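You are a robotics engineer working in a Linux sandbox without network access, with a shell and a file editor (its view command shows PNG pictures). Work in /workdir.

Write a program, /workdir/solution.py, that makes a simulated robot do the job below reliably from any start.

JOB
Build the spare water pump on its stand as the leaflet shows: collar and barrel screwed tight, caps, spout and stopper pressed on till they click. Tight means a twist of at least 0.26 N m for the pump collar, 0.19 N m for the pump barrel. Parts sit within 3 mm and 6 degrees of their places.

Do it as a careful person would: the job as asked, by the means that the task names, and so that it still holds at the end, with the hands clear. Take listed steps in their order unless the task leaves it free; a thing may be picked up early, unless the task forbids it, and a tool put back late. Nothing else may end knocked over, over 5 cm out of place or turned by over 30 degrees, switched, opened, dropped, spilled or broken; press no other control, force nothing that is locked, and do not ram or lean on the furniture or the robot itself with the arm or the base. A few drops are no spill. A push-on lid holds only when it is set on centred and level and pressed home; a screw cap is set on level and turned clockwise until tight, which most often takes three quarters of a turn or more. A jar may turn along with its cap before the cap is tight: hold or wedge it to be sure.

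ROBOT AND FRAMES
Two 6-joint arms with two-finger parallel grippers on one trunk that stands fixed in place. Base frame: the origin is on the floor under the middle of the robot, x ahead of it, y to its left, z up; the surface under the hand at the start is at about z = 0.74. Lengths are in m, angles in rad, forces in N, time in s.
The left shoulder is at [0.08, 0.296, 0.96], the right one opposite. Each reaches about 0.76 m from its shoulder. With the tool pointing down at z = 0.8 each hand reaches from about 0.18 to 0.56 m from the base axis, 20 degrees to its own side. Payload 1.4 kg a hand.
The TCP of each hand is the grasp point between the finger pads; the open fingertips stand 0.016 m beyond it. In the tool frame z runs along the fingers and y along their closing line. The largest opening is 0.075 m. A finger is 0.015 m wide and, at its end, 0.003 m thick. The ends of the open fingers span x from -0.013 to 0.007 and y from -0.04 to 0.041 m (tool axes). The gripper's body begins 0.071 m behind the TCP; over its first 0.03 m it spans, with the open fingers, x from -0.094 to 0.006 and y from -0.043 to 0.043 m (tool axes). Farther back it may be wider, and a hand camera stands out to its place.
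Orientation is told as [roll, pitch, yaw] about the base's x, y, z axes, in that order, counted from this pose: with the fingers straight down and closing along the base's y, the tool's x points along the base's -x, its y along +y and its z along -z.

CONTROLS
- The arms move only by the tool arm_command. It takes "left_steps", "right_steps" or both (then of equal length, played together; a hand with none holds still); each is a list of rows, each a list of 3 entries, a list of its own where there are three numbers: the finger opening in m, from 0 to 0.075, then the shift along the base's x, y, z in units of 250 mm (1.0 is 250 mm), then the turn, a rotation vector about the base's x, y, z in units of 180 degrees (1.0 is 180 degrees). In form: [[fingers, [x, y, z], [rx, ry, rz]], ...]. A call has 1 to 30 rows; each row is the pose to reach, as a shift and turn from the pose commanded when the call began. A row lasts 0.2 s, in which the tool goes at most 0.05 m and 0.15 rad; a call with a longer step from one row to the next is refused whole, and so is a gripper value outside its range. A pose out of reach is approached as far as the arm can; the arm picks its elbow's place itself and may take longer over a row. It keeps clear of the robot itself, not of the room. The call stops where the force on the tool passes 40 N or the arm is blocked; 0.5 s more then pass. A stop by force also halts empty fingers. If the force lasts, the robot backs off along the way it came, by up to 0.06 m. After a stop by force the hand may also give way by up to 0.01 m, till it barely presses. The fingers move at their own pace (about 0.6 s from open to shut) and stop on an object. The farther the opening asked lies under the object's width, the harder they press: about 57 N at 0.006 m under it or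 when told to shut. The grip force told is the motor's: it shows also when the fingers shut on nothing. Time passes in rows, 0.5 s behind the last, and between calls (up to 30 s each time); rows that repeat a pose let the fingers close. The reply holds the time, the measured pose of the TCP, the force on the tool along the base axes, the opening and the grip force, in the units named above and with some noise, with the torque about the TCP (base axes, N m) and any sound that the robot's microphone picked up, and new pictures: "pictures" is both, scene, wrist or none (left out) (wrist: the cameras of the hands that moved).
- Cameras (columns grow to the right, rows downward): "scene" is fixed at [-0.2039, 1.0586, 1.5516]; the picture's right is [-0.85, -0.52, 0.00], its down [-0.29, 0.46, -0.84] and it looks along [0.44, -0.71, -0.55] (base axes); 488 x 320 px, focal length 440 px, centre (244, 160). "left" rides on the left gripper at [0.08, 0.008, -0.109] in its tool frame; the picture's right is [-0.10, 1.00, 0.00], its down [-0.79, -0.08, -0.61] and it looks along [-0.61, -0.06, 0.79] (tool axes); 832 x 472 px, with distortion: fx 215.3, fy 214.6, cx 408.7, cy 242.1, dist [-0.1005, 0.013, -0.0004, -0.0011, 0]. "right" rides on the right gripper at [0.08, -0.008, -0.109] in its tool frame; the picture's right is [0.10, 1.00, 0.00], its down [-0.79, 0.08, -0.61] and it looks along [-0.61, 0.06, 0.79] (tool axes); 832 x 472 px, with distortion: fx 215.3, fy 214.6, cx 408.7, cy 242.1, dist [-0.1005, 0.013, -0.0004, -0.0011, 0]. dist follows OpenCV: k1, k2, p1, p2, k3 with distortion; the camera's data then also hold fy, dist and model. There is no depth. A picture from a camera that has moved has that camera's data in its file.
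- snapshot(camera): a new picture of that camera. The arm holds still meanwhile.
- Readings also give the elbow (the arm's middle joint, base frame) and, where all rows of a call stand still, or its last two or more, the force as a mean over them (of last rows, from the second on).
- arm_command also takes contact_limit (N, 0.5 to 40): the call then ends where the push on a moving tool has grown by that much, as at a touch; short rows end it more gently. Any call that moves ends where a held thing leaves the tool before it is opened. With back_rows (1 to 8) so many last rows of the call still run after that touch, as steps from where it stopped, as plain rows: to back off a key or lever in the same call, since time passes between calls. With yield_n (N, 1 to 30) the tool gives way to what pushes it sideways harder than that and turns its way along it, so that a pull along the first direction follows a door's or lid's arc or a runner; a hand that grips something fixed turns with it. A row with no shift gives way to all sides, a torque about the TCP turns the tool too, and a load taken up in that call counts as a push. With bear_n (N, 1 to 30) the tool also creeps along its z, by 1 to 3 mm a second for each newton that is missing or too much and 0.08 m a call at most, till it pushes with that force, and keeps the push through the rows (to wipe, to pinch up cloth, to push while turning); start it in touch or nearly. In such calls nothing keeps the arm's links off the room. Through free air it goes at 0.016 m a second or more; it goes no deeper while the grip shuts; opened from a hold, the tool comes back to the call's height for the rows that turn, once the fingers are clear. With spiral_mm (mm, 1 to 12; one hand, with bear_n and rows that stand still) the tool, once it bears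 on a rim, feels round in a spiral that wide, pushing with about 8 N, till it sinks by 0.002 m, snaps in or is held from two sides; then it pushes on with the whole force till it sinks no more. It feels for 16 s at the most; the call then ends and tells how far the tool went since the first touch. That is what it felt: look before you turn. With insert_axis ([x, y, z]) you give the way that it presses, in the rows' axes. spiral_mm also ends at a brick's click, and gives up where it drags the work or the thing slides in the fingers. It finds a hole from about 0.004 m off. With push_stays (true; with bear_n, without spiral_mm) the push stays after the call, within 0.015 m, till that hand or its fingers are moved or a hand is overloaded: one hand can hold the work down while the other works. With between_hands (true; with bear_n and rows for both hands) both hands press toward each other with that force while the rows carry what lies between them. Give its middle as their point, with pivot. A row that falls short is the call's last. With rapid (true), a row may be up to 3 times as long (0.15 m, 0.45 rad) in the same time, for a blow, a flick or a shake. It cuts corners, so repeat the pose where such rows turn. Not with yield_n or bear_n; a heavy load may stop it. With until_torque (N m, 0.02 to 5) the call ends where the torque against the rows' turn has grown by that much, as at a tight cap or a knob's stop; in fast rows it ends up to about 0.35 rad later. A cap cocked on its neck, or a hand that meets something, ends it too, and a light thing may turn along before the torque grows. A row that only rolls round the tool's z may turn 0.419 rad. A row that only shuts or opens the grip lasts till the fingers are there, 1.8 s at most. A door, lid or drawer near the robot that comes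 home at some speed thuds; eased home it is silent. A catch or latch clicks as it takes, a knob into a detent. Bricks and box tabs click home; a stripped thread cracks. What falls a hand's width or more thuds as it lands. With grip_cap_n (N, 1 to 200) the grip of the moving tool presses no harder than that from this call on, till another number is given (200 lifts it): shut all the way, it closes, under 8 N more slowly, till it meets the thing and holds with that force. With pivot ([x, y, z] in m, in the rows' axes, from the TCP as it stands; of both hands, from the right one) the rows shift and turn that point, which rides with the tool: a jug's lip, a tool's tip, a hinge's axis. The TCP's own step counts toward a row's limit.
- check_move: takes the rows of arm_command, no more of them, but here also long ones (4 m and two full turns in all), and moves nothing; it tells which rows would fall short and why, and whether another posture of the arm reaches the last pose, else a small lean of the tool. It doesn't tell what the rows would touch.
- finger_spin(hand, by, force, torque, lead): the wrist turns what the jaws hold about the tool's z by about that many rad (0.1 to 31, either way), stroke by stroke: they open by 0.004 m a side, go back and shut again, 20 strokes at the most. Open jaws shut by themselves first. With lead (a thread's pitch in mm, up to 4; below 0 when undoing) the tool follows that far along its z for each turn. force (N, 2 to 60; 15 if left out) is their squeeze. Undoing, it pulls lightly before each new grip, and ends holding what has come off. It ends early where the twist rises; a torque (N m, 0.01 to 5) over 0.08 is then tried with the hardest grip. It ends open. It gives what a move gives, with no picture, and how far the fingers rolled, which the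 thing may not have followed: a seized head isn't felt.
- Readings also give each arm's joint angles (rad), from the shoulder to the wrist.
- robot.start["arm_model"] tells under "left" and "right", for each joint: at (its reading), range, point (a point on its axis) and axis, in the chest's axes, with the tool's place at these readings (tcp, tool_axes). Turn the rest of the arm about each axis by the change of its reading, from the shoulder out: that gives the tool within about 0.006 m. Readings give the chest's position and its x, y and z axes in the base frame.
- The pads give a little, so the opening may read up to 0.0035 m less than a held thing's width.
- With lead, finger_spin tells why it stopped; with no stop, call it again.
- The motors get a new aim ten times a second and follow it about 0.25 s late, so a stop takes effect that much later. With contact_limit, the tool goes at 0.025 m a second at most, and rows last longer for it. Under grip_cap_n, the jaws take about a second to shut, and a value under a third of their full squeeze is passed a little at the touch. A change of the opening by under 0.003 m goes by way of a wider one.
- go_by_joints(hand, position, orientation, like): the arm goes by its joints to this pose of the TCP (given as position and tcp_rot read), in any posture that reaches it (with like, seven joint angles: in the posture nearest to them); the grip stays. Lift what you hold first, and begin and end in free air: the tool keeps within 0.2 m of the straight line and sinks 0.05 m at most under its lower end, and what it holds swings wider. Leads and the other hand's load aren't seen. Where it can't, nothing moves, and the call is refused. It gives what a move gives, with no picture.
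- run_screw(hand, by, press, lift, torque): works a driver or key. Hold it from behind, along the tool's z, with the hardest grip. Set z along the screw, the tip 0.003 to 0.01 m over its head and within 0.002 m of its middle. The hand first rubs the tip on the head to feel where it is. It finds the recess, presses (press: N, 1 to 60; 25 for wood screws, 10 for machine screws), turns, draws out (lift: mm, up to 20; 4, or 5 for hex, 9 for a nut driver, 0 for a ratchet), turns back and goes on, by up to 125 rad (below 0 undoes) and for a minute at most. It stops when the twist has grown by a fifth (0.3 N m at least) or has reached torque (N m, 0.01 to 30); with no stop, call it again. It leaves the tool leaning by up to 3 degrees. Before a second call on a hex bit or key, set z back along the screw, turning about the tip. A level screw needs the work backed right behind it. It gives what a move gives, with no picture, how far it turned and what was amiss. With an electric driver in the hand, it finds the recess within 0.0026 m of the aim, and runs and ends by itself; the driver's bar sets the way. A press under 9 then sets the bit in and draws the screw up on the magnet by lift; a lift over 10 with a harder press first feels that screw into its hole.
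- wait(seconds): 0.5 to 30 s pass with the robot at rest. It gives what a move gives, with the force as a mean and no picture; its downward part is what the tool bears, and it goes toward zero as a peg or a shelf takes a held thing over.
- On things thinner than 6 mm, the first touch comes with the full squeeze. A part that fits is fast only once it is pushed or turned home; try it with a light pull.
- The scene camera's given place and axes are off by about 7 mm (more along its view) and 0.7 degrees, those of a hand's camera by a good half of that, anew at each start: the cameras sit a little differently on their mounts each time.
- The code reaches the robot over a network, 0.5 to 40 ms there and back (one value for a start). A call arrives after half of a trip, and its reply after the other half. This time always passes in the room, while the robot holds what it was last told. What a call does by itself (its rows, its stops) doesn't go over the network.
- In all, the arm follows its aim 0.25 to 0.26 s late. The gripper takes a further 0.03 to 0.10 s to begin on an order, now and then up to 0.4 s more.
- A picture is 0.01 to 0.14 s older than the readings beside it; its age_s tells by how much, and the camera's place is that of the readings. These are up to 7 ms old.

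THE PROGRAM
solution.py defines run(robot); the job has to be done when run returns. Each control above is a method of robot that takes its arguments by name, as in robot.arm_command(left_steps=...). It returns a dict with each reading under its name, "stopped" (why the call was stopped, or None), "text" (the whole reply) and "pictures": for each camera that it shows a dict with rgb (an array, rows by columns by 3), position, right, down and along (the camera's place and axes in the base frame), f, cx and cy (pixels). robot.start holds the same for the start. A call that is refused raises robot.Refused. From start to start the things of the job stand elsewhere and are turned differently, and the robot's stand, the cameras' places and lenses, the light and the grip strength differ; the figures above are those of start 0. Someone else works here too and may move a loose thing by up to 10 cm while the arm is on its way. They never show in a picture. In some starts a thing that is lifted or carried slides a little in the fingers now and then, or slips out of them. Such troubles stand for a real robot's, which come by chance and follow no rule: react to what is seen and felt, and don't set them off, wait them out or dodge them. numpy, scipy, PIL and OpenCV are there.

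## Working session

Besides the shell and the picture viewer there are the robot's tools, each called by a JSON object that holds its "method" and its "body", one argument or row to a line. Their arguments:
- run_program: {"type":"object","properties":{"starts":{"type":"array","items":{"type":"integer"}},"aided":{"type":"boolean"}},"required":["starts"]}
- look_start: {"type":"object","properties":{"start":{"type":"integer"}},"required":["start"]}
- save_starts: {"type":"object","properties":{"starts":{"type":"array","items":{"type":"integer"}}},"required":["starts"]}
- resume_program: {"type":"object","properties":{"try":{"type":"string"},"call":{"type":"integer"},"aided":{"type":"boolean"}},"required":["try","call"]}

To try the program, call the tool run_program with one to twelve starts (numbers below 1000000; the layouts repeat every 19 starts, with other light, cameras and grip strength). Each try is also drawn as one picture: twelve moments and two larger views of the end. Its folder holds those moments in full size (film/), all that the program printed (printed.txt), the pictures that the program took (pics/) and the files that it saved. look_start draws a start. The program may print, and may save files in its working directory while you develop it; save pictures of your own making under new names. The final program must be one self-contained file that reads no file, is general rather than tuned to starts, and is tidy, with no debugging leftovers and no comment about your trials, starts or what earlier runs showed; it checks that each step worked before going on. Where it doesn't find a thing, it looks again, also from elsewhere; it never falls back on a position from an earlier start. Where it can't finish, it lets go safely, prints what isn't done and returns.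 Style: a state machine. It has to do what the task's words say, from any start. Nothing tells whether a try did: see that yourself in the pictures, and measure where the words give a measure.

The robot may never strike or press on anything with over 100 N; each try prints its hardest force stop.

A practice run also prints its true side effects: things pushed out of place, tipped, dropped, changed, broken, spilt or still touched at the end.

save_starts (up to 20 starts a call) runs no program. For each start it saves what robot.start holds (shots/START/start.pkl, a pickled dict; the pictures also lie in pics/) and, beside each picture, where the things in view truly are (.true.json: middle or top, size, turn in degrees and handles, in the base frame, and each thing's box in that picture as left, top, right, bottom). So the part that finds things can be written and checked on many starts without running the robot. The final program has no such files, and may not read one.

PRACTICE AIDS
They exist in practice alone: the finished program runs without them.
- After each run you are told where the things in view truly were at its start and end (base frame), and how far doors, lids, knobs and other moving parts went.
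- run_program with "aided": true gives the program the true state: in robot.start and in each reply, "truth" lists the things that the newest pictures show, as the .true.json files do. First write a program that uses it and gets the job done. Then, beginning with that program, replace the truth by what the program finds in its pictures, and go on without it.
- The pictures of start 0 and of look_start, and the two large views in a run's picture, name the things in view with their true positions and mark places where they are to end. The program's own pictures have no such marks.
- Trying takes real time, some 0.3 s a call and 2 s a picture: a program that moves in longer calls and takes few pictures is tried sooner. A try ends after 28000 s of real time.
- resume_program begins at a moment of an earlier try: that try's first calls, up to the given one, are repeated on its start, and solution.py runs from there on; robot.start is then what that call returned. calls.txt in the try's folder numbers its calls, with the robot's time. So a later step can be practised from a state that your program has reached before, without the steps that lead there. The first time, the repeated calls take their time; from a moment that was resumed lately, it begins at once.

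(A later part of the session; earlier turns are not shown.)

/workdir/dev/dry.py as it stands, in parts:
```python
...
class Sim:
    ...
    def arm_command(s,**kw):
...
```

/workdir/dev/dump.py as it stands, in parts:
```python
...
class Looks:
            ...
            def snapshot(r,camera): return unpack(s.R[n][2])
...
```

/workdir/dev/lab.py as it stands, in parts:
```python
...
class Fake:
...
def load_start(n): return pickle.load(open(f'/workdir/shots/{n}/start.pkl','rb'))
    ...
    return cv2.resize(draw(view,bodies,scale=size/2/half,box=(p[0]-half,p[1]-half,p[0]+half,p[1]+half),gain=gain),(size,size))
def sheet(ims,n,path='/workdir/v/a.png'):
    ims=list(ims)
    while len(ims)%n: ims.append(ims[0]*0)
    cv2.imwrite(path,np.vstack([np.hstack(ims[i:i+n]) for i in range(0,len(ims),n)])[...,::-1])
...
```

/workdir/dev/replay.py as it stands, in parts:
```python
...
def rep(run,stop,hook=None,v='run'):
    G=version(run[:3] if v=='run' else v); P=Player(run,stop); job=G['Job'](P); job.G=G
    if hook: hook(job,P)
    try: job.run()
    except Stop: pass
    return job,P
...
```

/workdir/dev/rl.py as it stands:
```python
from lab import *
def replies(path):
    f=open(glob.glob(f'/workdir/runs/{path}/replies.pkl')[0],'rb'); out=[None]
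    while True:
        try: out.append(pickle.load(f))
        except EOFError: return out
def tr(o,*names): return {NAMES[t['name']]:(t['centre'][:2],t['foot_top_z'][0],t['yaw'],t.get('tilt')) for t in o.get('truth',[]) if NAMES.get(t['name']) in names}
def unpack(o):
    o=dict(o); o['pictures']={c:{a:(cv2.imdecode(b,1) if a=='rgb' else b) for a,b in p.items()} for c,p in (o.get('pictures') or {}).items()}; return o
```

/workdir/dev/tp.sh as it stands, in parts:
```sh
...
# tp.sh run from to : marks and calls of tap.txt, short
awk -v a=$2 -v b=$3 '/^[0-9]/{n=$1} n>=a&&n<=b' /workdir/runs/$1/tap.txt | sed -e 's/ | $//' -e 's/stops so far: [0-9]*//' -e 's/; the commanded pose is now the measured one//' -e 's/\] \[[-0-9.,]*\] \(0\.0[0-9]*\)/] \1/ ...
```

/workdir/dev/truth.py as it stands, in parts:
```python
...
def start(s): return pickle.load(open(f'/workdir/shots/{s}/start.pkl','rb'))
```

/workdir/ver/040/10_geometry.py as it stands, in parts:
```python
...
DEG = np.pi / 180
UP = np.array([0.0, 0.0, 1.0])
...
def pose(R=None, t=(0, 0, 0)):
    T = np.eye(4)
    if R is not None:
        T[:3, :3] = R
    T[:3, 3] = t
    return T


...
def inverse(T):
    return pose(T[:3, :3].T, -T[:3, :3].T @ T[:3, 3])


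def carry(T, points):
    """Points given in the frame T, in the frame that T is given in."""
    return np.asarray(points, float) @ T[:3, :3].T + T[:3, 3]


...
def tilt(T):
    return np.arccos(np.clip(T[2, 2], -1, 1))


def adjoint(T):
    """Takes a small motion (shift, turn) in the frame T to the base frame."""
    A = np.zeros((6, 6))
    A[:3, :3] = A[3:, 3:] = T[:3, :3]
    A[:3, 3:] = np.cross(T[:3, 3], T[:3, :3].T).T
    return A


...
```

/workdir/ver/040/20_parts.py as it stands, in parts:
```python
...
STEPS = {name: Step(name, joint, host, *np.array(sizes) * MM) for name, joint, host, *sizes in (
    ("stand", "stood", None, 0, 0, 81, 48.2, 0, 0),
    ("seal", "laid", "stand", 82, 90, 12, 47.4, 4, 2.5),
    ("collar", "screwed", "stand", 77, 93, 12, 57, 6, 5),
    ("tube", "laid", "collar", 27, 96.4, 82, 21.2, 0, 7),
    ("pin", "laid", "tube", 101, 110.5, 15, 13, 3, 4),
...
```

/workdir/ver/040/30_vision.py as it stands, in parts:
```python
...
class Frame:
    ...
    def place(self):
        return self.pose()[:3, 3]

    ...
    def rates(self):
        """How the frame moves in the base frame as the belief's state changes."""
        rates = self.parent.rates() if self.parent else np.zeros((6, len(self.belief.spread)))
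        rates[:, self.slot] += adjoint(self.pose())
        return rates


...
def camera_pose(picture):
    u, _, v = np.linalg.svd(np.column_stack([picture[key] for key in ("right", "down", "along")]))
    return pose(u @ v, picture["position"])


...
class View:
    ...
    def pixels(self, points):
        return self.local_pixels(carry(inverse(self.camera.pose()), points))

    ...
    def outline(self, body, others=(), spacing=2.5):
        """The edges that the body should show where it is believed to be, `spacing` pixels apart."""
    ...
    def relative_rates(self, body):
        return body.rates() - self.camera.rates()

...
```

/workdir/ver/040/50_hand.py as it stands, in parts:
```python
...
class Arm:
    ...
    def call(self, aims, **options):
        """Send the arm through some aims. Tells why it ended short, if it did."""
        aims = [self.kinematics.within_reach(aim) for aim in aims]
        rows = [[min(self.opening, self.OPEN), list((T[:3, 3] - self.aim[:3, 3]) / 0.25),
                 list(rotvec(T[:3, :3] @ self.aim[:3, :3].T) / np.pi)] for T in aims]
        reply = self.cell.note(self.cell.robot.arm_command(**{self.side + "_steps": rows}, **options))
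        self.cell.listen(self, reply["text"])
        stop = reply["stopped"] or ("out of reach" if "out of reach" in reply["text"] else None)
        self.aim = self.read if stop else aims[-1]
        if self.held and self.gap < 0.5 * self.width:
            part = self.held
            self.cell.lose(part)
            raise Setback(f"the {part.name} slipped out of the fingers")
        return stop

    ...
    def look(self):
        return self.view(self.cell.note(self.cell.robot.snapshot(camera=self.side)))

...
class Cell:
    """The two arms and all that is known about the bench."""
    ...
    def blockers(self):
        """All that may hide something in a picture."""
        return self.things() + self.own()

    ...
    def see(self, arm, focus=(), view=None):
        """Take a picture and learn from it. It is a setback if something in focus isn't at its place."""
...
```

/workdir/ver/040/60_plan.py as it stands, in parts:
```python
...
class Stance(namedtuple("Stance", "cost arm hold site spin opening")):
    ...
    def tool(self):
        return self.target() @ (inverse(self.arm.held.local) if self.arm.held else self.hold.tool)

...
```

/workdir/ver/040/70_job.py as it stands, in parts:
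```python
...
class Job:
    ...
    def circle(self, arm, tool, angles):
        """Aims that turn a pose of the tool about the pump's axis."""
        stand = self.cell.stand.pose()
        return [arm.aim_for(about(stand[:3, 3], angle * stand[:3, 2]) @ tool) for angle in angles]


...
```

```bash
cd /workdir/dev; cat > t94.py <<'E'
from replay import *
run,stop,name=sys.argv[1],int(sys.argv[2]),sys.argv[3]; first=int(sys.argv[4]); ver=sys.argv[5] if len(sys.argv)>5 else 'run'
ims=[]
def crop(view,cell,part,label):
    im=cv2.resize(view.image[:,:,::-1],None,fx=4,fy=4,interpolation=cv2.INTER_CUBIC); im=np.uint8(np.clip(im*1.5,0,255))
    for b in [part]+[a.fingers for a in cell.arms]:
        for u,v in view.outline(b,cell.blockers()).pixels: cv2.circle(im,(int(u*4+1.5),int(v*4+1.5)),1,(0,0,255),-1)
    u,v=view.pixels(carry(part.pose(),part.middle))*4
    c=cv2.getRectSubPix(im,(600,600),(float(u),float(v))); cv2.putText(c,label,(5,20),0,0.7,(0,255,255),2); ims.append(c)
def hook(job,P):
    cell=job.cell; part=cell.parts[name]; see=cell.see
    def s(arm,focus=(),view=None):
        view=view or arm.look()
        if P.n>=first and part in focus:
            crop(view,cell,part,'%d before'%P.n); print(P.n,'before',part.place().round(4),arm.pose()[:3,3].round(4),arm.read[:3,3].round(4))
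            r=view.relative_rates(part); pt=carry(part.pose(),STEPS[name].grip*UP); J=adjoint(pose(t=-pt))@(part.rates()-arm.tool.rates()); print('  sigma',np.sqrt(np.diag(J@cell.belief.spread@J.T))[:3].round(4))
        try: out=see(arm,focus,view); print(P.n,{b.name:round(float(x),2) for b,x in out.items()}) if P.n>=first else 0; return out
        finally:
            if P.n>=first and part in focus:
                crop(view,cell,part,'%d after'%P.n); print(P.n,'after',part.place().round(4),arm.pose()[:3,3].round(4),'tilt %.1f'%(tilt(part.local)/DEG))
                pt=carry(part.pose(),STEPS[name].grip*UP); J=adjoint(pose(t=-pt))@(part.rates()-arm.tool.rates()); print('  sigma',np.sqrt(np.diag(J@cell.belief.spread@J.T))[:3].round(4))
    cell.see=s
job,P=rep(run,stop,hook,ver)
ims=ims[:4]+[ims[0]*0]*(4-len(ims))
cv2.imwrite('/workdir/v/a.png',np.vstack([np.hstack(ims[:2]),np.hstack(ims[2:4])]))
E
time python t94.py 040_start123 174 tube 169
```

```text
The seal is in place.
The collar is in place.
170 before [0.6132 0.5178 0.7401] [0.6023 0.5147 0.8684] [0.5986 0.5169 0.8706]
  sigma [0.0014 0.0015 0.0009]
The tube was not at its place; found it again.
170 after [0.6106 0.5008 0.7401] [0.6025 0.5144 0.867 ] tilt 0.0
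  sigma [0.0012 0.0002 0.0007]
Setback: the tube has moved.
173 before [0.6106 0.5008 0.7401] [0.6    0.499  0.8683] [0.5963 0.5014 0.8712]
  sigma [0.0015 0.0009 0.0008]
173 {'fingers': 0.95, 'pin': 0.83, 'tube': 0.69}
173 after [0.6101 0.5012 0.7403] [0.6016 0.499  0.8675] tilt 0.0
  sigma [0.0008 0.0002 0.0006]
real	1m15.225s
user	1m10.986s
sys	0m1.008s
```

View /workdir/v/a.png

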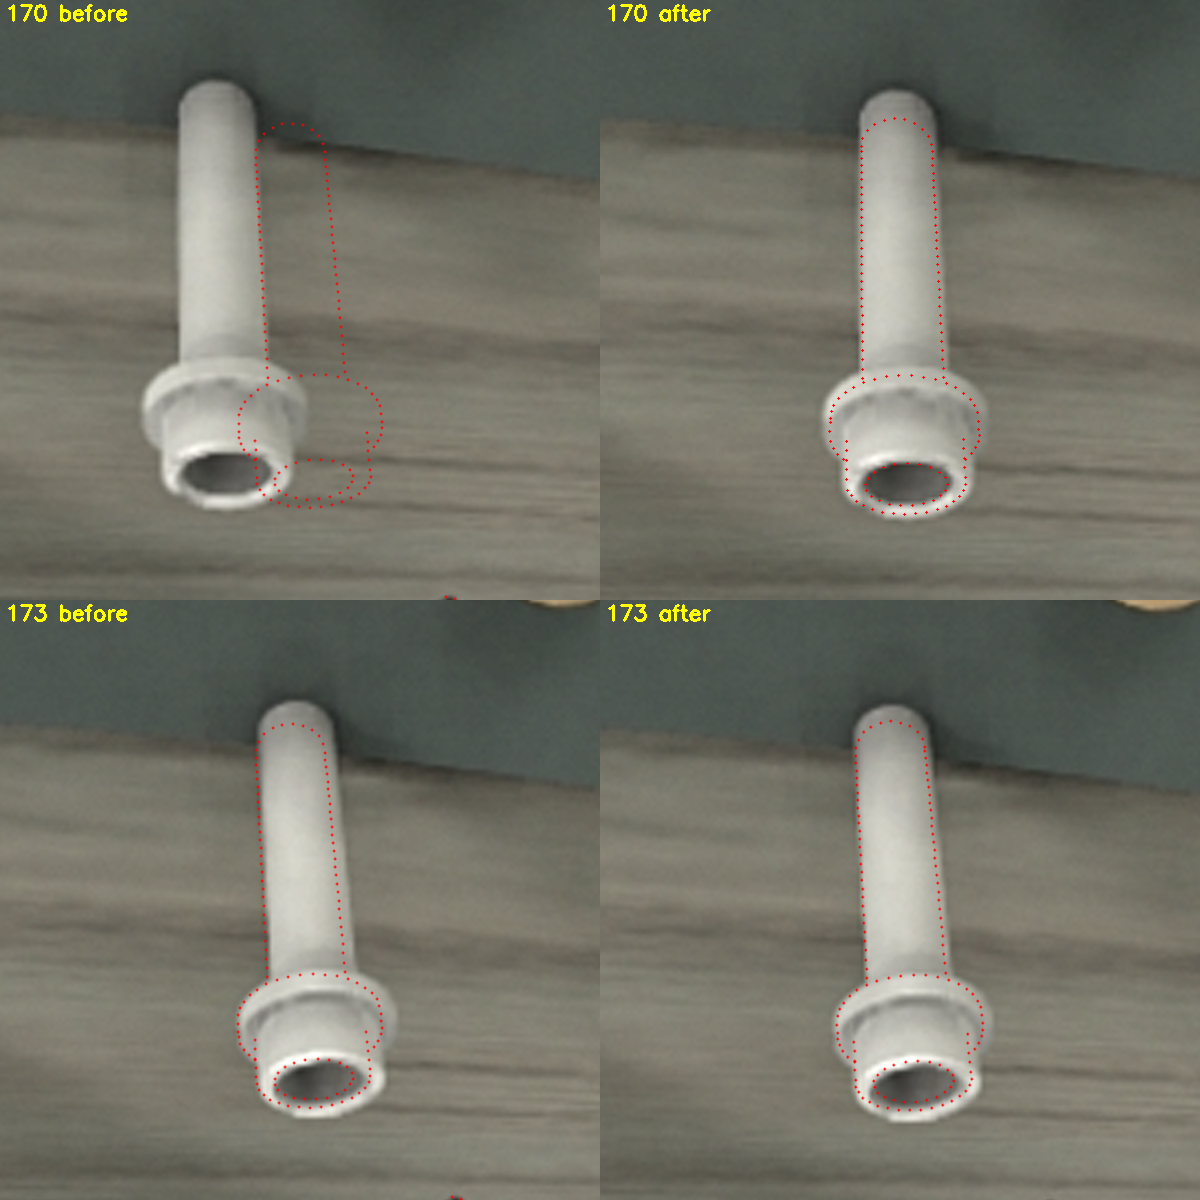

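```bash
cd /workdir/dev; cat lab.py | head -60; ls ../runs/039_start128/pics | grep png | tr '\n' ' '; head -62 ../runs/039_start126/calls.txt | tr '\n' ';' | sed 's/arm_command/a/g; s/snapshot/S/g';  ls ../runs/039_start126/pics | grep png | tr '\n' ' '; cd ..; python - <<'E'
import cv2,numpy as np,glob
f=sorted(glob.glob('runs/039_start126/film/*.png'))[1:5]
ims=[cv2.imread(x) for x in f]; print(ims[0].shape)
cv2.imwrite('v/a.png',np.uint8(np.clip(1.4*np.vstack([np.hstack(ims[:2]),np.hstack(ims[2:])]),0,255)))
E
```

```text
import glob,pickle,sys,time
for _f in sorted(glob.glob('/workdir/src/*.py')): exec(compile(open(_f).read(),_f,'exec'))
np.set_printoptions(precision=4,suppress=True,linewidth=200)
NAMES={'pump stand':'stand','neck seal':'seal','dip tube':'tube','valve pin':'pin','coil spring':'spring','pump bellows':'bellows','pump plunger':'plunger','pump collar':'collar','valve cap':'valve cap','pump barrel':'barrel','push cap':'push cap','vent stopper':'stopper','pump board':'board','pump spout':'spout'}
def true_poses(truth):
    OFF={'collar':shift(0,0.0016,0),'spout':shift(0,0.0343,0)}
    return {NAMES[t['name']]:pose(turn([0,0,t['yaw']*DEG]),[*t['centre'][:2],t['foot_top_z'][0]])@OFF.get(NAMES[t['name']],np.eye(4)) for t in truth if t['name'] in NAMES}
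class Fake:
    def __init__(s,start): s.start=start
def load_start(n): return pickle.load(open(f'/workdir/shots/{n}/start.pkl','rb'))
def draw(view,bodies,others=None,scale=3,gain=1.5,box=None):
    im=np.clip(view.image*float(gain),0,255).astype(np.uint8)
    O=[view.outline(b,others or bodies) for b in bodies]
    if box is None: box=(0,0,im.shape[1],im.shape[0])
    x0,y0,x1,y1=map(int,box)
    im=cv2.warpAffine(im,np.array([[scale,0,(0.5-x0)*scale-0.5],[0,scale,(0.5-y0)*scale-0.5]],float),(int((x1-x0)*scale),int((y1-y0)*scale)),flags=cv2.INTER_CUBIC)
    for o in O:
        for p in o.pixels:
            q=((p-[x0,y0]+0.5)*scale-0.5)
            cv2.circle(im,(int(q[0]*16),int(q[1]*16)),12,(255,0,255),-1,cv2.LINE_AA,4)
    return im
def crop(view,body,bodies,size=300,half=None,gain=1.5):
    c=carry(body.pose(),body.middle);p=view.pixels(c);half=int(half or 1.15*body.size*view.focal[0]/np.linalg.norm(c-view.camera.place())+4)
    p=np.rint(p)
    return cv2.resize(draw(view,bodies,scale=size/2/half,box=(p[0]-half,p[1]-half,p[0]+half,p[1]+half),gain=gain),(size,size))
def sheet(ims,n,path='/workdir/v/a.png'):
    ims=list(ims)
    while len(ims)%n: ims.append(ims[0]*0)
    cv2.imwrite(path,np.vstack([np.hstack(ims[i:i+n]) for i in range(0,len(ims),n)])[...,::-1])
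def see(cell,A,bodies=None):
    v=A.look(); B=[b for b in cell.parts.values() if b.known]
    vis=[b for b in sorted(bodies or B,key=lambda b:-b.size) if v.covers(b.place()) and (bodies or v.pixels(b.place())[1]<215)]
    ok=[b for b in vis if v.locate(b,B)]
    v.agreed=v.fit(ok,B) if ok else {}
    return v
def aided(robot):
    cell=Cell(robot); TP=true_poses(robot.start['truth'])
    for n,b in cell.parts.items():
        if n in TP: b.put(None,TP[n],doubt(0.4,0.3,0.05,0.5)); b.known=True
    B=[b for b in cell.parts.values() if b.known]
    for A in cell.arms.values():
        v=View(robot.start['pictures'][A.side],A.camera)
        vis=[b for b in sorted(B,key=lambda b:-b.size) if v.covers(b.place()) and v.pixels(b.place())[1]<215]
        ok=[b for b in vis if v.locate(b,B)]
        if ok: v.fit(ok,B)
    return cell
def at(x,y,z,yaw=0,pitch=0,roll=0): return pose(hand_axes(yaw,pitch,roll),[x,y,z])
def bearing(A,p): return heading(np.array(p[:2])-A.kinematics.base[:2])
def facing(A,p,z,dyaw=0,pitch=0): return at(p[0],p[1],z,bearing(A,p)+dyaw,pitch)
def up(T,h): return shift(z=h)@T
def best_yaw(cell,A,b,z,pitch=0,half=0.03,span=1.6):
    p=b.place(); best=None
    for d in np.arange(-span,span+0.01,0.2):
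        T=facing(A,p,z,d,pitch)
        if min(A.kinematics.room(T),A.kinematics.room(up(T,0.06)))<0.05: continue
        pts=carry(T,[(x,s*(half+0.004),0) for x in(-0.04,-0.02,0,0.006) for s in(-1,1)])
        c=min([np.linalg.norm(pts[:,:2]-o.place()[:2],axis=1).min()-o.size*0.75 for o in cell.parts.values() if o is not b and o.known])
        sc=min(c,0.015)-0.003*abs(d)
        if best is None or sc>best[0]: best=(sc,d)
    return facing(A,p,z,best[1],pitch)
000_left.png 000_right.png 000_scene.png 002_right.png 004_right.png 007_left.png 009_left.png 011_left.png 014_right.png 020_right.png 028_right.png 030_right.png 038_right.png 043_right.png 060_right.png 065_right.png 072_right.png 075_right.png 077_left.png 081_left.png 082_right.png 092_left.png 093_right.png 098_right.png 101_right.png 103_left.png 105_left.png 107_left.png 109_right.png 113_left.png 115_right.png 118_right.png 120_right.png 122_left.png 124_left.png 126_left.png 129_right.png 132_left.png 134_right.png 137_right.png 139_right.png 141_left.png 143_left.png 145_left.png 147_right.png 151_left.png 153_right.png 156_right.png 158_right.png 160_left.png 162_left.png 164_left.png 166_right.png 170_left.png 172_right.png 174_right.png 177_right.png 179_left.png 181_left.png 183_left.png 185_right.png 189_left.png 191_right.png 1 1.6 s a;2 1.6 s S;3 3.6 s a;4 3.6 s S;5 6.7 s a;6 6.7 s S;7 9.3 s a;8 9.4 s S;9 11.2 s a;10 11.2 s S;11 13.6 s a;12 13.6 s S;13 27.0 s a;14 30.8 s a;15 43.4 s a;16 43.4 s S;17 48.6 s a;18 54.0 s a;19 54.0 s S;20 57.4 s a;21 57.4 s S;22 60.8 s a;23 65.1 s a;24 68.2 s a;25 69.6 s a;26 71.1 s a;27 77.7 s a;28 79.8 s a;29 82.0 s a;30 83.1 s a;31 84.2 s a;32 86.6 s a;33 86.6 s S;34 91.9 s a;35 96.2 s a;36 96.2 s S;37 99.6 s a;38 103.5 s a;39 106.7 s a;40 109.8 s a;41 113.0 s a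;42 114.9 s a;43 117.0 s a;44 117.0 s S;45 121.8 s a;46 121.8 s S;47 127.5 s a;48 127.6 s S;49 131.5 s a;50 134.6 s a;51 134.7 s S;52 134.9 s S;53 138.3 s a;54 141.4 s a;55 144.6 s a;56 144.6 s S;57 144.8 s S;58 148.2 s a;59 151.4 s a;60 154.5 s a;61 154.6 s S;62 154.8 s S;000_left.png 000_right.png 000_scene.png 002_right.png 004_right.png 007_left.png 009_left.png 011_left.png 014_right.png 020_left.png 025_right.png 027_right.png 043_right.png 047_left.png 058_left.png 061_left.png 063_right.png 067_right.png 068_left.png 073_right.png 074_left.png 079_right.png 080_left.png 098_left.png 101_right.png 104_right.png 105_left.png 123_left.png 125_right.png 129_right.png 130_left.png 139_left.png 140_right.png 145_left.png 151_left.png 154_left.png 156_right.png 159_right.png 160_left.png 170_left.png 171_right.png (400, 640, 3)
```

View /workdir/v/a.png

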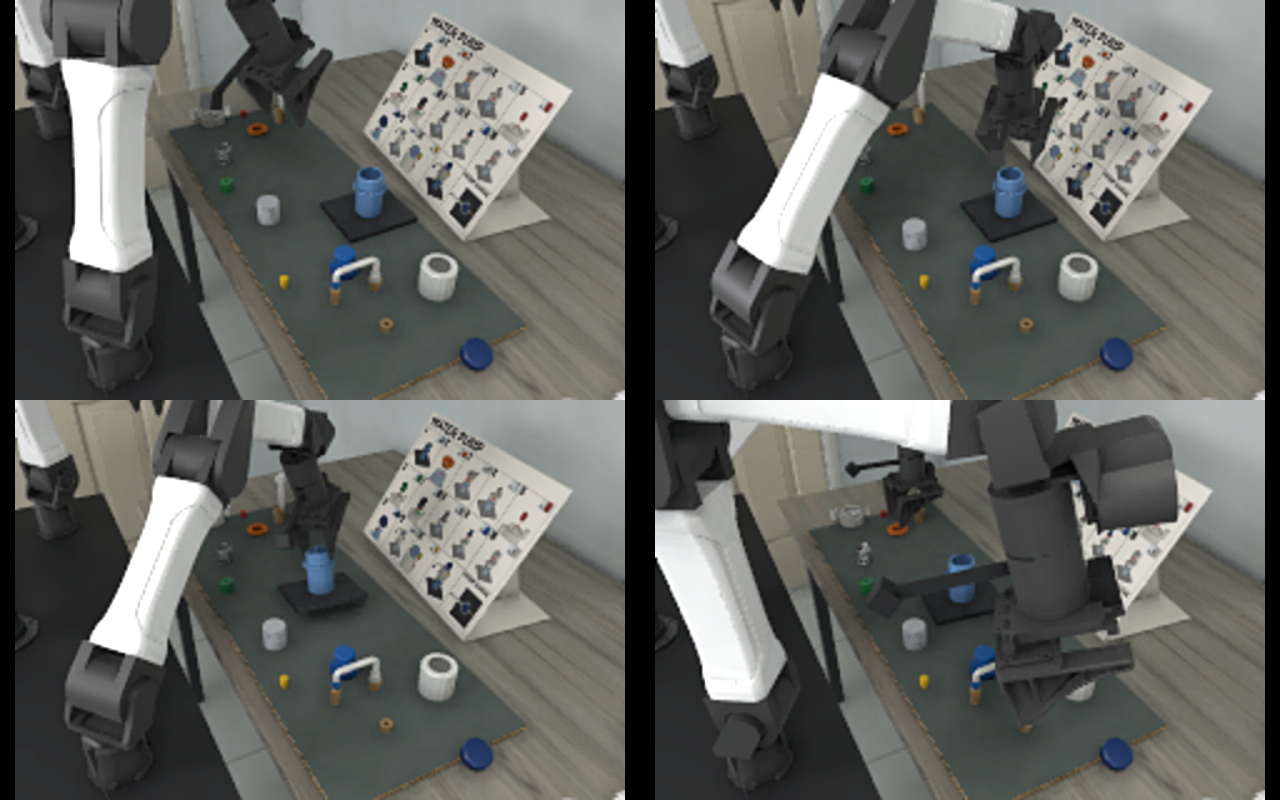

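```bash
cd /workdir/dev; cat > pp.py <<'E'
from lab import *
import json
def pic(run,n):
    f=glob.glob(f'/workdir/runs/{run}/pics/{n}.png')[0]; j=json.load(open(f[:-4]+'.json')); j['rgb']=cv2.imread(f)[:,:,::-1].copy(); return j
ST=load_start(0); C0=Cell(Fake(ST))
def tool_of(j,side): return camera_pose(j)@inverse(C0.arms[side=='right'].mount)
if __name__=='__main__':
    for n in sys.argv[2:]:
        T=tool_of(pic(sys.argv[1],n),n.split('_')[1]); print(n,T[:3,3],'z',T[:3,2].round(2),'y',T[:3,1].round(2))
E
python pp.py 039_start126 020_left 025_right 027_right 043_right 047_left 061_left 068_left; python pp.py 039_start120 173_left; ls ../shots | tr '\n' ' '; sed -n 1,116p ../src/40_arm.py
```

```text
020_left [ 0.3554 -0.01    0.8332] z [-0.01 -0.03 -1.  ] y [ 0.7   0.72 -0.03]
025_right [ 0.5197 -0.0795  0.88  ] z [ 0.3   0.3  -0.91] y [-0.66  0.75  0.03]
027_right [ 0.5211 -0.0755  0.8777] z [ 0.29  0.3  -0.91] y [-0.67  0.74  0.03]
043_right [0.4691 0.0338 0.8879] z [ 0.39  0.08 -0.92] y [-0.59  0.78 -0.19]
047_left [0.4579 0.301  0.7997] z [-0.   -0.01 -1.  ] y [-0.02  1.   -0.01]
061_left [0.4729 0.0029 0.8936] z [ 0.02 -0.04 -1.  ] y [-0.93  0.38 -0.04]
068_left [ 0.4721 -0.0016  0.8701] z [ 0.   -0.04 -1.  ] y [-0.93  0.37 -0.02]
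173_left [0.2045 0.3463 0.8716] z [-0.44  0.03 -0.9 ] y [-0.03  1.    0.04]
0 1 10 11 12 13 14 15 16 17 18 19 2 20 21 22 23 24 25 26 27 28 29 3 30 31 32 33 34 35 36 37 4 5 6 7 8 9 

# ---------------------------------------------------------------- arms

class Kinematics:
    """Closed-form kinematics of one arm. Joints: base, shoulder, elbow, wrist pitch, wrist yaw, roll."""

    UPPER, FORE, CRANK, WRIST, HAND, OFFSET = 0.264, 0.2523, 0.2402, 0.0741, 0.166, 0.044

    def __init__(self, model, chest):
        self.sign = -model["axis"][0][2]
        self.base = np.array([*model["point"][0][:2], model["point"][1][2]]) + chest
        self.low, self.high = np.delete(np.array(model["range"]), 2, 0).T
        self.low[2] = self.CRANK + 0.3

    def plane(self, base_angle):
        a = -self.sign * base_angle
        out, side = np.array([np.cos(a), np.sin(a), 0]), np.array([-np.sin(a), np.cos(a), 0])
        return side, lambda lean: np.sin(lean) * out + np.cos(lean) * UP

    def chain(self, q):
        """A point on each joint's axis, the axes, and the pose of the tool."""
        side, way = self.plane(q[0])
        shoulder = self.base + 0.02 * way(np.pi / 2)
        elbow = shoulder + self.UPPER * way(q[1])
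        wrist = elbow + self.FORE * way(q[1] + q[2] - self.CRANK)
        lean, yaw = q[1] + q[2] + q[3], self.sign * (q[4] - np.pi / 2)
        knuckle = wrist + self.WRIST * way(lean)
        z = way(lean) * np.cos(yaw) + side * np.sin(yaw)
        x = turn(-self.sign * q[5] * z) @ way(lean + np.pi / 2)
        tool = pose(np.column_stack([x, np.cross(z, x), z]), knuckle + self.HAND * z + self.OFFSET * x)
        axes = [-self.sign * UP, side, side, side, -self.sign * way(lean + np.pi / 2), -self.sign * z]
        return np.array([self.base, shoulder, elbow, wrist, knuckle, knuckle]), np.array(axes), tool

    def forward(self, q):
        return self.chain(q)[2]

    def links(self, q, first):
        """Points along the arm from one joint to the last, and in the motor that stands out from the wrist."""
        points, axes, _ = self.chain(q)
        motor = points[4] + 0.06 * self.sign * axes[4] + 0.1 * (points[3] - points[4])
        return np.vstack([np.linspace(a, b, 7) for a, b in zip(points[first:4], points[first + 1:])] + [motor])

    def joints(self, T):
        """Joint angles for a pose of the tool; beyond its reach the elbow bends the wrong way."""
        x, z = T[:3, 0], T[:3, 2]
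        knuckle = T[:3, 3] - self.HAND * z - self.OFFSET * x - self.base
        base = -self.sign * heading(knuckle)
        side, way = self.plane(base)
        lean = np.arctan2(z @ way(np.pi / 2), z[2]) % (2 * np.pi)
        wrist = knuckle - self.WRIST * way(lean)
        out, up = wrist @ way(np.pi / 2) - 0.02, wrist[2]
        cosine = max((out ** 2 + up ** 2 - self.UPPER ** 2 - self.FORE ** 2) / (2 * self.UPPER * self.FORE), -1)
        bend = np.arccos(cosine) if cosine < 1 else 4 * (1 - cosine)
        shoulder = np.arctan2(out, up) - np.arctan2(self.FORE * np.sin(bend), self.UPPER + self.FORE * np.cos(bend))
        front = way(lean + np.pi / 2)
        return np.array([base, shoulder, bend + self.CRANK, lean - shoulder - bend - self.CRANK,
                         np.pi / 2 + self.sign * np.arcsin(np.clip(z @ side, -1, 1)),
                         -self.sign * np.arctan2(x @ np.cross(z, front), x @ front)])

    def room(self, q):
        """How far the nearest joint is from its end; negative if it is past it."""
        return min((q - self.low).min(), (self.high - q).min())

    def within_reach(self, T):
        q = self.joints(T)
        return T if self.room(q) > 0.005 else self.forward(np.clip(q, self.low + 0.005, self.high - 0.005))


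class ArmError:
    """Where the tool truly is for given readings: a skewed mount, joint offsets and sag, all learned."""

    SIGMA = np.array([0.01] * 3 + [0.025] * 2 + [0.02, 0.025, 0.025, 0.05, 0.05, 0.04] + [0.001, 0.002, 0.005, 0.02])
    MASSES = (1.5, 1.0, 0.5, 0.9)

    def __init__(self, belief, kinematics):
        self.kinematics, self.values = kinematics, np.zeros(len(self.SIGMA))
        self.read = self.cached = None
        belief.add(self, self.SIGMA)

    def nudge(self, step):
        self.values, self.cached = self.values + step, None

    def note(self, read):
        self.read, self.cached = read, None

    def correct(self, read):
        """The true pose for a pose as read, and how it moves with each error."""
        points, axes, tool = self.kinematics.chain(self.kinematics.joints(read))
        weights = [(points[1] + points[2]) / 2, (points[2] + points[3]) / 2, points[4], points[4] + 0.07 * tool[:3, 2]]
        sag = np.array([sum(-9.8 * mass * np.cross(at - points[j], UP) @ axes[j]
                            for mass, at in zip(self.MASSES[j - 1:], weights[j - 1:])) for j in (1, 2, 3, 4)])
        angles = self.values[3:11] + np.r_[0, 0, 0, sag * self.values[11:], 0]
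        motion, twists = pose(t=self.values[:3]), []
        for point, axis, angle in zip([points[0], points[0], *points], [*np.eye(3)[:2], *axes], angles):
            moved = motion[:3, :3] @ axis
            twists.append(np.r_[np.cross(carry(motion, point), moved), moved])
            motion = motion @ about(point, axis * angle)
        twists = np.array(twists).T
        return motion @ read, np.hstack([np.eye(6)[:, :3], twists, twists[:, 3:7] * sag])

    def reading_for(self, true, rounds=5):
        read = true
        for _ in range(rounds):
            read = read @ inverse(self.correct(read)[0]) @ true
        return read

    def pose(self):
        self.cached = self.cached or self.correct(self.read)
        return self.cached[0]

    def rates(self):
        self.pose()
        rates = np.zeros((6, len(self.belief.spread)))
        rates[:, self.slot] = self.cached[1]
        return rates
```

View /workdir/runs/039_start126/pics/043_right.png

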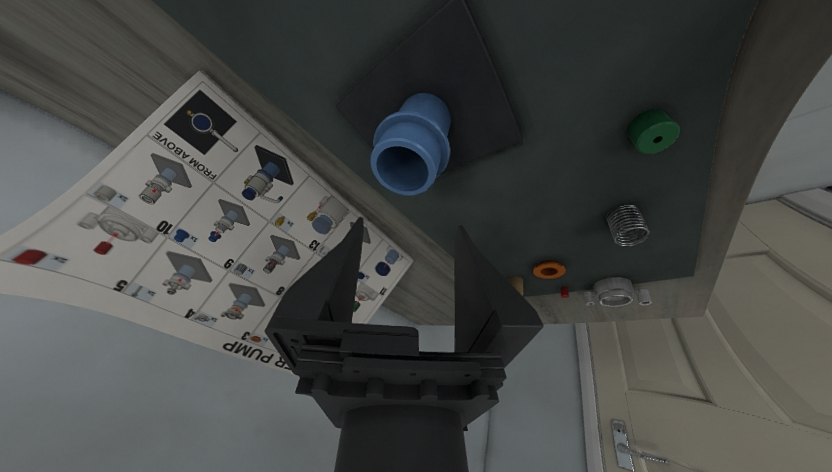

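```bash
cd /workdir; cat > solution.py <<'E'
def run(robot):
    print(robot.start["text"][:1500])
    for cam in ("left", "right", "scene"):
        r = robot.snapshot(camera=cam)
        print([(t["name"], t["centre"], t.get("tilt")) for t in r.get("truth", []) if t["name"] in ("pump stand", "dip tube")])
E
```

```text
(no output)
```

{"method": "resume_program", "body": {
  "try": "039_start126",
  "call": 27,
  "aided": true
}}

```text
start 126: the program ran to its end; ended at 78 s after 3 calls; force stops 0; side effects: pump stand is still touched; picture: runs/041_start126/film.png
truly, at the start (base frame, m): pump stand middle [0.526, -0.077, 0.794], turned -1.0 degrees; neck seal middle [0.461, 0.302, 0.754], turned 84.0 degrees; dip tube middle [0.565, 0.399, 0.791], turned 28.0 degrees; valve pin middle [0.459, 0.388, 0.758], turned -138.0 degrees; coil spring middle [0.352, 0.221, 0.766], turned 164.0 degrees; pump bellows middle [0.358, -0.005, 0.769], turned -167.0 degrees; pump plunger middle [0.414, -0.186, 0.769], turned -81.0 degrees; pump collar middle [0.383, 0.402, 0.766], turned -103.0 degrees; valve cap middle [0.321, 0.116, 0.76], turned 93.0 degrees; pump barrel middle [0.522, -0.287, 0.774], turned -26.0 degrees; push cap middle [0.492, -0.419, 0.755], turned 147.0 degrees; pump spout middle [0.403, -0.24, 0.784], turned -90.0 degrees; vent stopper middle [0.311, -0.178, 0.761], turned -138.0 degrees; pump board middle [0.438, 0.0, 0.759], turned -90.0 degrees
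truly, at the end (base frame, m): pump stand middle [0.472, 0.012, 0.805], turned -7.0 degrees; neck seal middle [0.461, 0.302, 0.754], turned 84.0 degrees; dip tube middle [0.565, 0.399, 0.791], turned 28.0 degrees; valve pin middle [0.459, 0.388, 0.758], turned -138.0 degrees; coil spring middle [0.352, 0.221, 0.766], turned 164.0 degrees; pump bellows middle [0.34, -0.073, 0.769], turned -169.0 degrees; pump plunger middle [0.414, -0.186, 0.769], turned -81.0 degrees; pump collar middle [0.383, 0.402, 0.766], turned -103.0 degrees; valve cap middle [0.321, 0.116, 0.76], turned 93.0 degrees; pump barrel middle [0.522, -0.287, 0.774], turned -26.0 degrees; push cap middle [0.492, -0.419, 0.755], turned 147.0 degrees; pump spout middle [0.403, -0.24, 0.784], turned -90.0 degrees; vent stopper middle [0.311, -0.178, 0.761], turned -138.0 degrees; pump board middle [0.438, 0.0, 0.759], turned -90.0 degrees; pump leaflet middle [0.757, -0.016, 0.873], turned -96.0 degrees
time_s: 77.7
left_position: [0.291, 0.4612, 1.0183]
left_tcp_rot: [0.002, -0.302, 0.606]
left_contact_force: [0.8, 1.0, 0.4]
left_wrist_torque: [-0.02, -0.02, -0.01]
left_finger_gap: 0.0581
left_gripper_force: 0.0
left_joint angles: [-0.609, -0.065, 0.0, 1.728, 1.176, 1.571, -0.003]
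left_elbow: [0.0625, 0.3042, 1.2211]
right_position: [0.4645, 0.0284, 0.8525]
right_tcp_rot: [-0.114, -0.384, 0.703]
right_contact_force: [2.0, -9.0, -1.0]
right_wrist_torque: [0.03, -0.19, 0.04]
right_finger_gap: 0.0476
right_gripper_force: 55.2
right_joint angles: [0.719, 0.878, 0.0, 1.084, 0.798, 1.689, 0.014]
right_elbow: [0.2306, -0.1528, 1.1283]
right joints allow a turn about the tool's z of: [1.92, -2.094]
chest position: [0.0001, -0.0004, 0.9599]
chest axes: [[1.0, 0.0, -0.0001], [0.0, 1.0, 0.0002], [0.0001, -0.0002, 1.0]]
[('pump stand', [0.472, 0.012, 0.805], 12), ('dip tube', [0.565, 0.399, 0.791], 0)]
[('pump stand', [0.472, 0.012, 0.805], 12), ('dip tube', [0.565, 0.399, 0.791], 0)]
[('pump stand', [0.472, 0.012, 0.805], 12), ('dip tube', [0.565, 0.399, 0.791], 0)]
```

{"method": "resume_program", "body": {
  "try": "039_start120",
  "call": 143,
  "aided": true
}}

```text
start 120: the program ran to its end; ended at 375 s after 3 calls; force stops 0; side effects: none; picture: runs/042_start120/film.png
truly, at the start (base frame, m): pump stand middle [0.424, 0.084, 0.794], turned -162.0 degrees; neck seal middle [0.254, 0.483, 0.754], turned -113.0 degrees; dip tube middle [0.199, 0.345, 0.791], turned 72.0 degrees; valve pin middle [0.25, 0.1, 0.758], turned 18.0 degrees; coil spring middle [0.555, 0.356, 0.757], turned 159.0 degrees; pump bellows middle [0.425, -0.081, 0.769], turned 111.0 degrees; pump plunger middle [0.245, 0.011, 0.769], turned -104.0 degrees; pump collar middle [0.414, 0.521, 0.764], turned -72.0 degrees; valve cap middle [0.391, 0.433, 0.76], turned -16.0 degrees; pump barrel middle [0.208, -0.191, 0.774], turned -24.0 degrees; push cap middle [0.266, 0.167, 0.758], turned 40.0 degrees; pump spout middle [0.304, -0.14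, 0.784], turned -90.0 degrees; vent stopper middle [0.474, -0.212, 0.761], turned -144.0 degrees; pump board middle [0.338, 0.1, 0.759], turned -90.0 degrees; pump leaflet middle [0.641, 0.083, 0.873], turned -93.0 degrees; white lead middle [0.444, -0.49, 0.743]
truly, at the end (base frame, m): pump stand middle [0.424, 0.084, 0.794], turned -162.0 degrees; dip tube middle [0.199, 0.345, 0.791], turned 72.0 degrees; valve pin middle [0.25, 0.1, 0.758], turned 18.0 degrees; coil spring middle [0.555, 0.356, 0.757], turned 159.0 degrees; pump bellows middle [0.425, -0.081, 0.769], turned 111.0 degrees; pump plunger middle [0.245, 0.011, 0.769], turned -104.0 degrees; pump collar middle [0.424, 0.085, 0.843], turned 175.0 degrees; valve cap middle [0.391, 0.433, 0.76], turned -16.0 degrees; pump barrel middle [0.208, -0.191, 0.774], turned -24.0 degrees; push cap middle [0.266, 0.167, 0.758], turned 40.0 degrees; pump spout middle [0.304, -0.14, 0.784], turned -90.0 degrees; vent stopper middle [0.474, -0.212, 0.761], turned -144.0 degrees; pump board middle [0.338, 0.1, 0.759], turned -90.0 degrees; white lead middle [0.444, -0.49, 0.743]; white plug middle [0.535, -0.454, 0.747], turned -90.0 degrees; white plug middle [0.535, -0.526, 0.747], turned -90.0 degrees
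time_s: 375.1
left_position: [0.2015, 0.3474, 0.8385]
left_tcp_rot: [0.047, 0.466, 0.026]
left_contact_force: [1.3, 0.2, -0.9]
left_wrist_torque: [-0.02, 0.0, 0.01]
left_finger_gap: 0.0397
left_gripper_force: 0.1
left_joint angles: [-0.164, 0.347, 0.0, 2.229, 1.023, 1.681, -0.124]
left_elbow: [0.1687, 0.3188, 1.2076]
right_position: [0.2914, -0.4617, 1.019]
right_tcp_rot: [0.002, -0.304, -0.608]
right_contact_force: [0.1, 0.6, -0.1]
right_wrist_torque: [-0.04, 0.04, 0.03]
right_finger_gap: 0.0305
right_gripper_force: 0.0
right_joint angles: [-0.611, -0.065, 0.0, 1.724, 1.178, 1.569, -0.003]
right_elbow: [0.0625, -0.3004, 1.2237]
left joints allow a turn about the tool's z of: [1.92, -2.269]
chest position: [-0.0002, -0.0002, 0.9601]
chest axes: [[1.0, 0.0, 0.0], [0.0, 1.0, 0.0], [0.0, 0.0, 1.0]]
[('pump stand', [0.424, 0.084, 0.794], 0), ('dip tube', [0.199, 0.345, 0.791], 0)]
[('pump stand', [0.424, 0.084, 0.794], 0), ('dip tube', [0.199, 0.345, 0.791], 0)]
[('pump stand', [0.424, 0.084, 0.794], 0), ('dip tube', [0.199, 0.345, 0.791], 0)]
```

```bash
cd /workdir; for r in 040_start123 040_start126 040_start128 $(cd runs; grep -l "STATE slide" 03[3-8]_*/tap.txt | cut -d/ -f1 | tail -5); do echo == $r; awk '/STATE slide/{f=1} f&&/grip_=/{g=1} g{print; if(++n>7) exit}' runs/$r/tap.txt | sed -e 's/stops so far: [0-9]*//' | grep -v "^##" | cut -c1-130; done; ls runs/042_start120/pics
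```

```text
== 040_start123
37 left_=3 grip_=50 [0.488,0.1966,0.8392] [-1.4,0.3,-0.1] [0.02,-0.15,0.0] 0.0473 | 
38 left_=5 [0.4871,0.1975,0.84] [-7.4,2.3,-7.0] [0.08,-0.42,0.0] 0.0473 | 
39 left_=30 [0.3834,0.0811,0.8462] [3.4,0.4,-9.0] [0.29,0.11,-0.17] 0.0469 | 
40 left_=5 [0.3726,0.0708,0.848] [7.3,5.5,-3.0] [-0.33,0.28,-0.04] 0.047 | 
41 left_=4 [0.3764,0.075,0.8447] [0.6,4.9,-0.3] [-0.55,0.62,-0.03] 0.047 | 
42 left_=2 [0.3763,0.0764,0.844] [1.3,2.7,-1.9] [-0.24,0.65,0.0] 0.047 | 
43 left_=3 [0.3772,0.0769,0.8432] [0.5,-0.1,-0.5] [-0.02,-0.04,0.02] 0.0661 | 
44 left_=9 [0.3765,0.078,0.8715] [0.0,-1.5,-1.6] [-0.04,-0.03,-0.02] 0.0661 | 
== 040_start126
27 right=3 grip_=50 [0.5228,-0.0754,0.8412] [2.7,1.5,-0.2] [-0.18,0.06,-0.04] 0.0472 | 
28 right=5 [0.5226,-0.0756,0.8417] [-5.7,-2.4,-8.1] [0.23,-0.13,0.01] 0.0472 | 
29 right=23 [0.4079,-0.0631,0.8433] [9.4,1.7,-9.0] [0.49,0.02,-0.28] 0.047 | 
30 right=3 [0.409,-0.0646,0.8414] [0.4,-1.2,0.4] [0.58,-0.11,-0.02] 0.047 | 
31 right=1 [0.4095,-0.0658,0.8417] [0.2,-1.3,-1.7] [0.56,-0.18,0.02] 0.047 | 
32 right=3 [0.4094,-0.0658,0.8418] [0.9,0.1,-0.7] [0.01,0.04,0.0] 0.0661 | 
33 right=9 [0.4091,-0.0668,0.8742] [-1.4,-0.8,-1.0] [-0.01,-0.04,-0.02] 0.0661 | 
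34 camer=right  | 
== 040_start128
38 right=3 grip_=50 [0.5504,-0.0114,0.8423] [1.7,1.2,-0.2] [0.0,0.08,-0.02] 0.0473 | 
39 right=5 [0.5502,-0.0116,0.8431] [0.9,0.4,-6.0] [0.0,0.01,-0.03] 0.0473 | 
40 right=29 [0.4186,-0.1148,0.8412] [7.3,4.8,-9.7] [-0.08,-0.17,0.1] 0.0468 | 
41 right=2 [0.418,-0.1135,0.84] [2.7,2.3,0.1] [-0.09,0.36,0.0] 0.0468 | 
42 right=1 [0.4175,-0.1128,0.8401] [2.7,0.7,0.5] [-0.02,0.29,0.07] 0.0468 | 
43 right=3 [0.4175,-0.1127,0.8401] [0.9,0.7,-1.1] [0.01,0.04,0.03] 0.0659 | 
44 right=9 [0.4166,-0.1135,0.873] [-0.2,0.3,-0.8] [0.04,-0.04,0.02] 0.0659 | 
45 camer=right  | 
== 036_start66
19 left_=3 grip_=50 [0.4862,0.1975,0.8402] [-2.3,0.2,-0.5] [0.0,-0.06,0.03] 0.0475 | 
20 left_=5 [0.4859,0.198,0.8408] [-5.3,0.8,-6.5] [-0.03,-0.16,0.02] 0.0475 | 
21 left_=7 [0.4757,0.2014,0.8417] [8.4,-4.3,-6.6] [0.22,-0.16,-0.09] 0.0468 | 
22 left_=3 [0.4778,0.1994,0.8406] [0.5,0.7,0.7] [-0.22,0.0,0.0] 0.0468 | 
23 left_=1 [0.4778,0.1992,0.8406] [-0.9,0.7,-0.7] [-0.08,-0.02,-0.05] 0.0468 | 
24 left_=3 [0.4778,0.1991,0.8406] [-0.7,0.0,0.4] [0.0,0.03,0.02] 0.0661 | 
25 left_=9 [0.4756,0.1996,0.8676] [-0.6,-0.8,-1.1] [0.0,-0.04,0.0] 0.0661 | 
26 camer=left  | 
== 036_start69
41 right=3 grip_=50 [0.5222,-0.0756,0.841] [0.2,1.1,-1.0] [-0.16,0.02,-0.01] 0.0474 | 
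42 right=5 [0.5218,-0.0754,0.8419] [-1.7,-0.2,-6.4] [0.04,0.05,0.05] 0.0474 | 
43 right=29 [0.3741,-0.0342,0.8444] [7.7,1.6,-7.3] [0.46,0.12,-0.24] 0.0471 | 
44 right=3 [0.3755,-0.0361,0.8428] [2.5,0.1,0.0] [0.64,0.03,0.0] 0.0471 | 
45 right=1 [0.3757,-0.0367,0.8428] [0.9,-0.7,-2.6] [0.56,-0.06,0.04] 0.0471 | 
46 right=3 [0.3761,-0.0375,0.8428] [0.4,0.8,0.1] [0.01,0.04,-0.04] 0.066 | 
47 right=9 [0.3747,-0.0379,0.8738] [-0.2,-0.3,-0.5] [0.02,0.0,-0.03] 0.066 | 
48 camer=right  | 
== 036_start74
21 right=3 grip_=50 [0.4815,-0.0064,0.8347] [-1.6,-0.9,0.6] [-0.05,-0.04,-0.06] 0.0478 | 
22 right=5 [0.4816,-0.0064,0.8354] [0.8,0.7,-5.7] [0.01,-0.02,-0.01] 0.0478 | 
23 right=22 [0.3851,-0.0754,0.8335] [7.6,3.9,-8.4] [-0.07,0.05,0.05] 0.0478 | 
24 right=2 [0.3854,-0.0747,0.8332] [0.1,-1.4,-0.3] [0.08,0.09,-0.01] 0.0478 | 
25 right=1 [0.3855,-0.0749,0.8332] [0.6,-0.6,-0.5] [0.11,0.04,-0.01] 0.0478 | 
26 right=3 [0.3856,-0.075,0.8332] [0.9,-0.5,-0.2] [-0.01,0.01,0.0] 0.0657 | 
27 right=9 [0.3839,-0.0758,0.8623] [-1.0,-1.0,-0.7] [0.02,0.0,0.03] 0.0657 | 
28 camer=right  | 
== 036_start80
22 right=3 grip_=50 [0.3987,0.0095,0.8427] [0.0,0.5,-0.2] [-0.21,-0.03,-0.03] 0.0478 | 
23 right=5 [0.3985,0.0087,0.8433] [-5.9,-5.8,-7.6] [0.15,-0.28,0.01] 0.0478 | 
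24 right=11 [0.369,0.0108,0.8471] [11.4,4.5,-5.5] [0.09,0.17,-0.05] 0.0478 | 
25 right=4 [0.3721,0.0103,0.8453] [1.6,-1.1,-1.1] [0.33,0.3,0.02] 0.0478 | 
26 right=1 [0.3729,0.0094,0.8452] [1.2,-0.7,-0.7] [0.32,0.46,0.03] 0.0478 | 
27 right=3 [0.3735,0.0089,0.8451] [0.1,0.2,-0.1] [0.0,-0.01,-0.01] 0.0661 | 
28 right=9 [0.3716,0.0081,0.8728] [0.3,-0.2,-0.9] [0.0,-0.01,0.0] 0.0661 | 
29 camer=right  | 
== 038_start117
22 left_=3 grip_=50 [0.4813,0.0228,0.8401] [7.0,-4.5,1.1] [-0.15,0.22,-0.07] 0.0471 | 
23 left_=5 [0.4811,0.0228,0.8406] [0.2,1.5,-6.3] [-0.24,0.06,-0.05] 0.0471 | 
24 left_=26 [0.3715,0.0052,0.8512] [10.2,0.1,-3.3] [-0.01,-0.06,-0.04] 0.0468 | 
25 left_=4 [0.3768,0.0062,0.8489] [0.6,3.5,2.2] [-0.45,0.69,-0.22] 0.0468 | 
26 left_=2 [0.3778,0.0066,0.8494] [2.2,1.5,-2.3] [-0.1,0.44,-0.07] 0.0468 | 
27 left_=3 [0.3793,0.0078,0.8491] [-0.3,1.1,0.3] [-0.02,-0.02,-0.03] 0.066 | 
28 left_=9 [0.376,0.0073,0.8762] [-0.5,1.0,-1.3] [-0.04,-0.01,-0.01] 0.066 | 
29 camer=left  | 
177_left.json
177_left.png
178_right.json
178_right.png
179_scene.json
179_scene.png
```

```bash
cd /workdir; cat > solution.py <<'E'
def run(robot):
    robot.snapshot(camera="right")
    for k in range(10):
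        r = robot.arm_command(right_steps=[[0, [0, 0, 0.016], [0, 0, 0]]] * 3)
        print(4 * k + 4, r["right_position"], r["right_tcp_rot"], r["right_contact_force"], [(t["centre"], t.get("tilt"), t["foot_top_z"]) for t in r.get("truth", []) if t["name"] == "pump stand"])
E
python - <<'E'
import cv2,numpy as np
a=cv2.imread('runs/042_start120/pics/177_left.png'); b=cv2.imread('runs/039_start120/pics/173_left.png')
import glob
c=cv2.imread(sorted(glob.glob('runs/040_start120/pics/*_left.png'))[-5])
ims=[np.uint8(np.clip(1.6*cv2.resize(x[150:300,335:485],None,fx=4,fy=4,interpolation=cv2.INTER_CUBIC),0,255)) for x in (b,a)]
cv2.imwrite('v/a.png',np.hstack(ims))
E
ls runs/040_start120/pics | grep left.png | tail -8
```

```text
150_left.png
162_left.png
170_left.png
174_left.png
179_left.png
183_left.png
189_left.png
209_left.png
```

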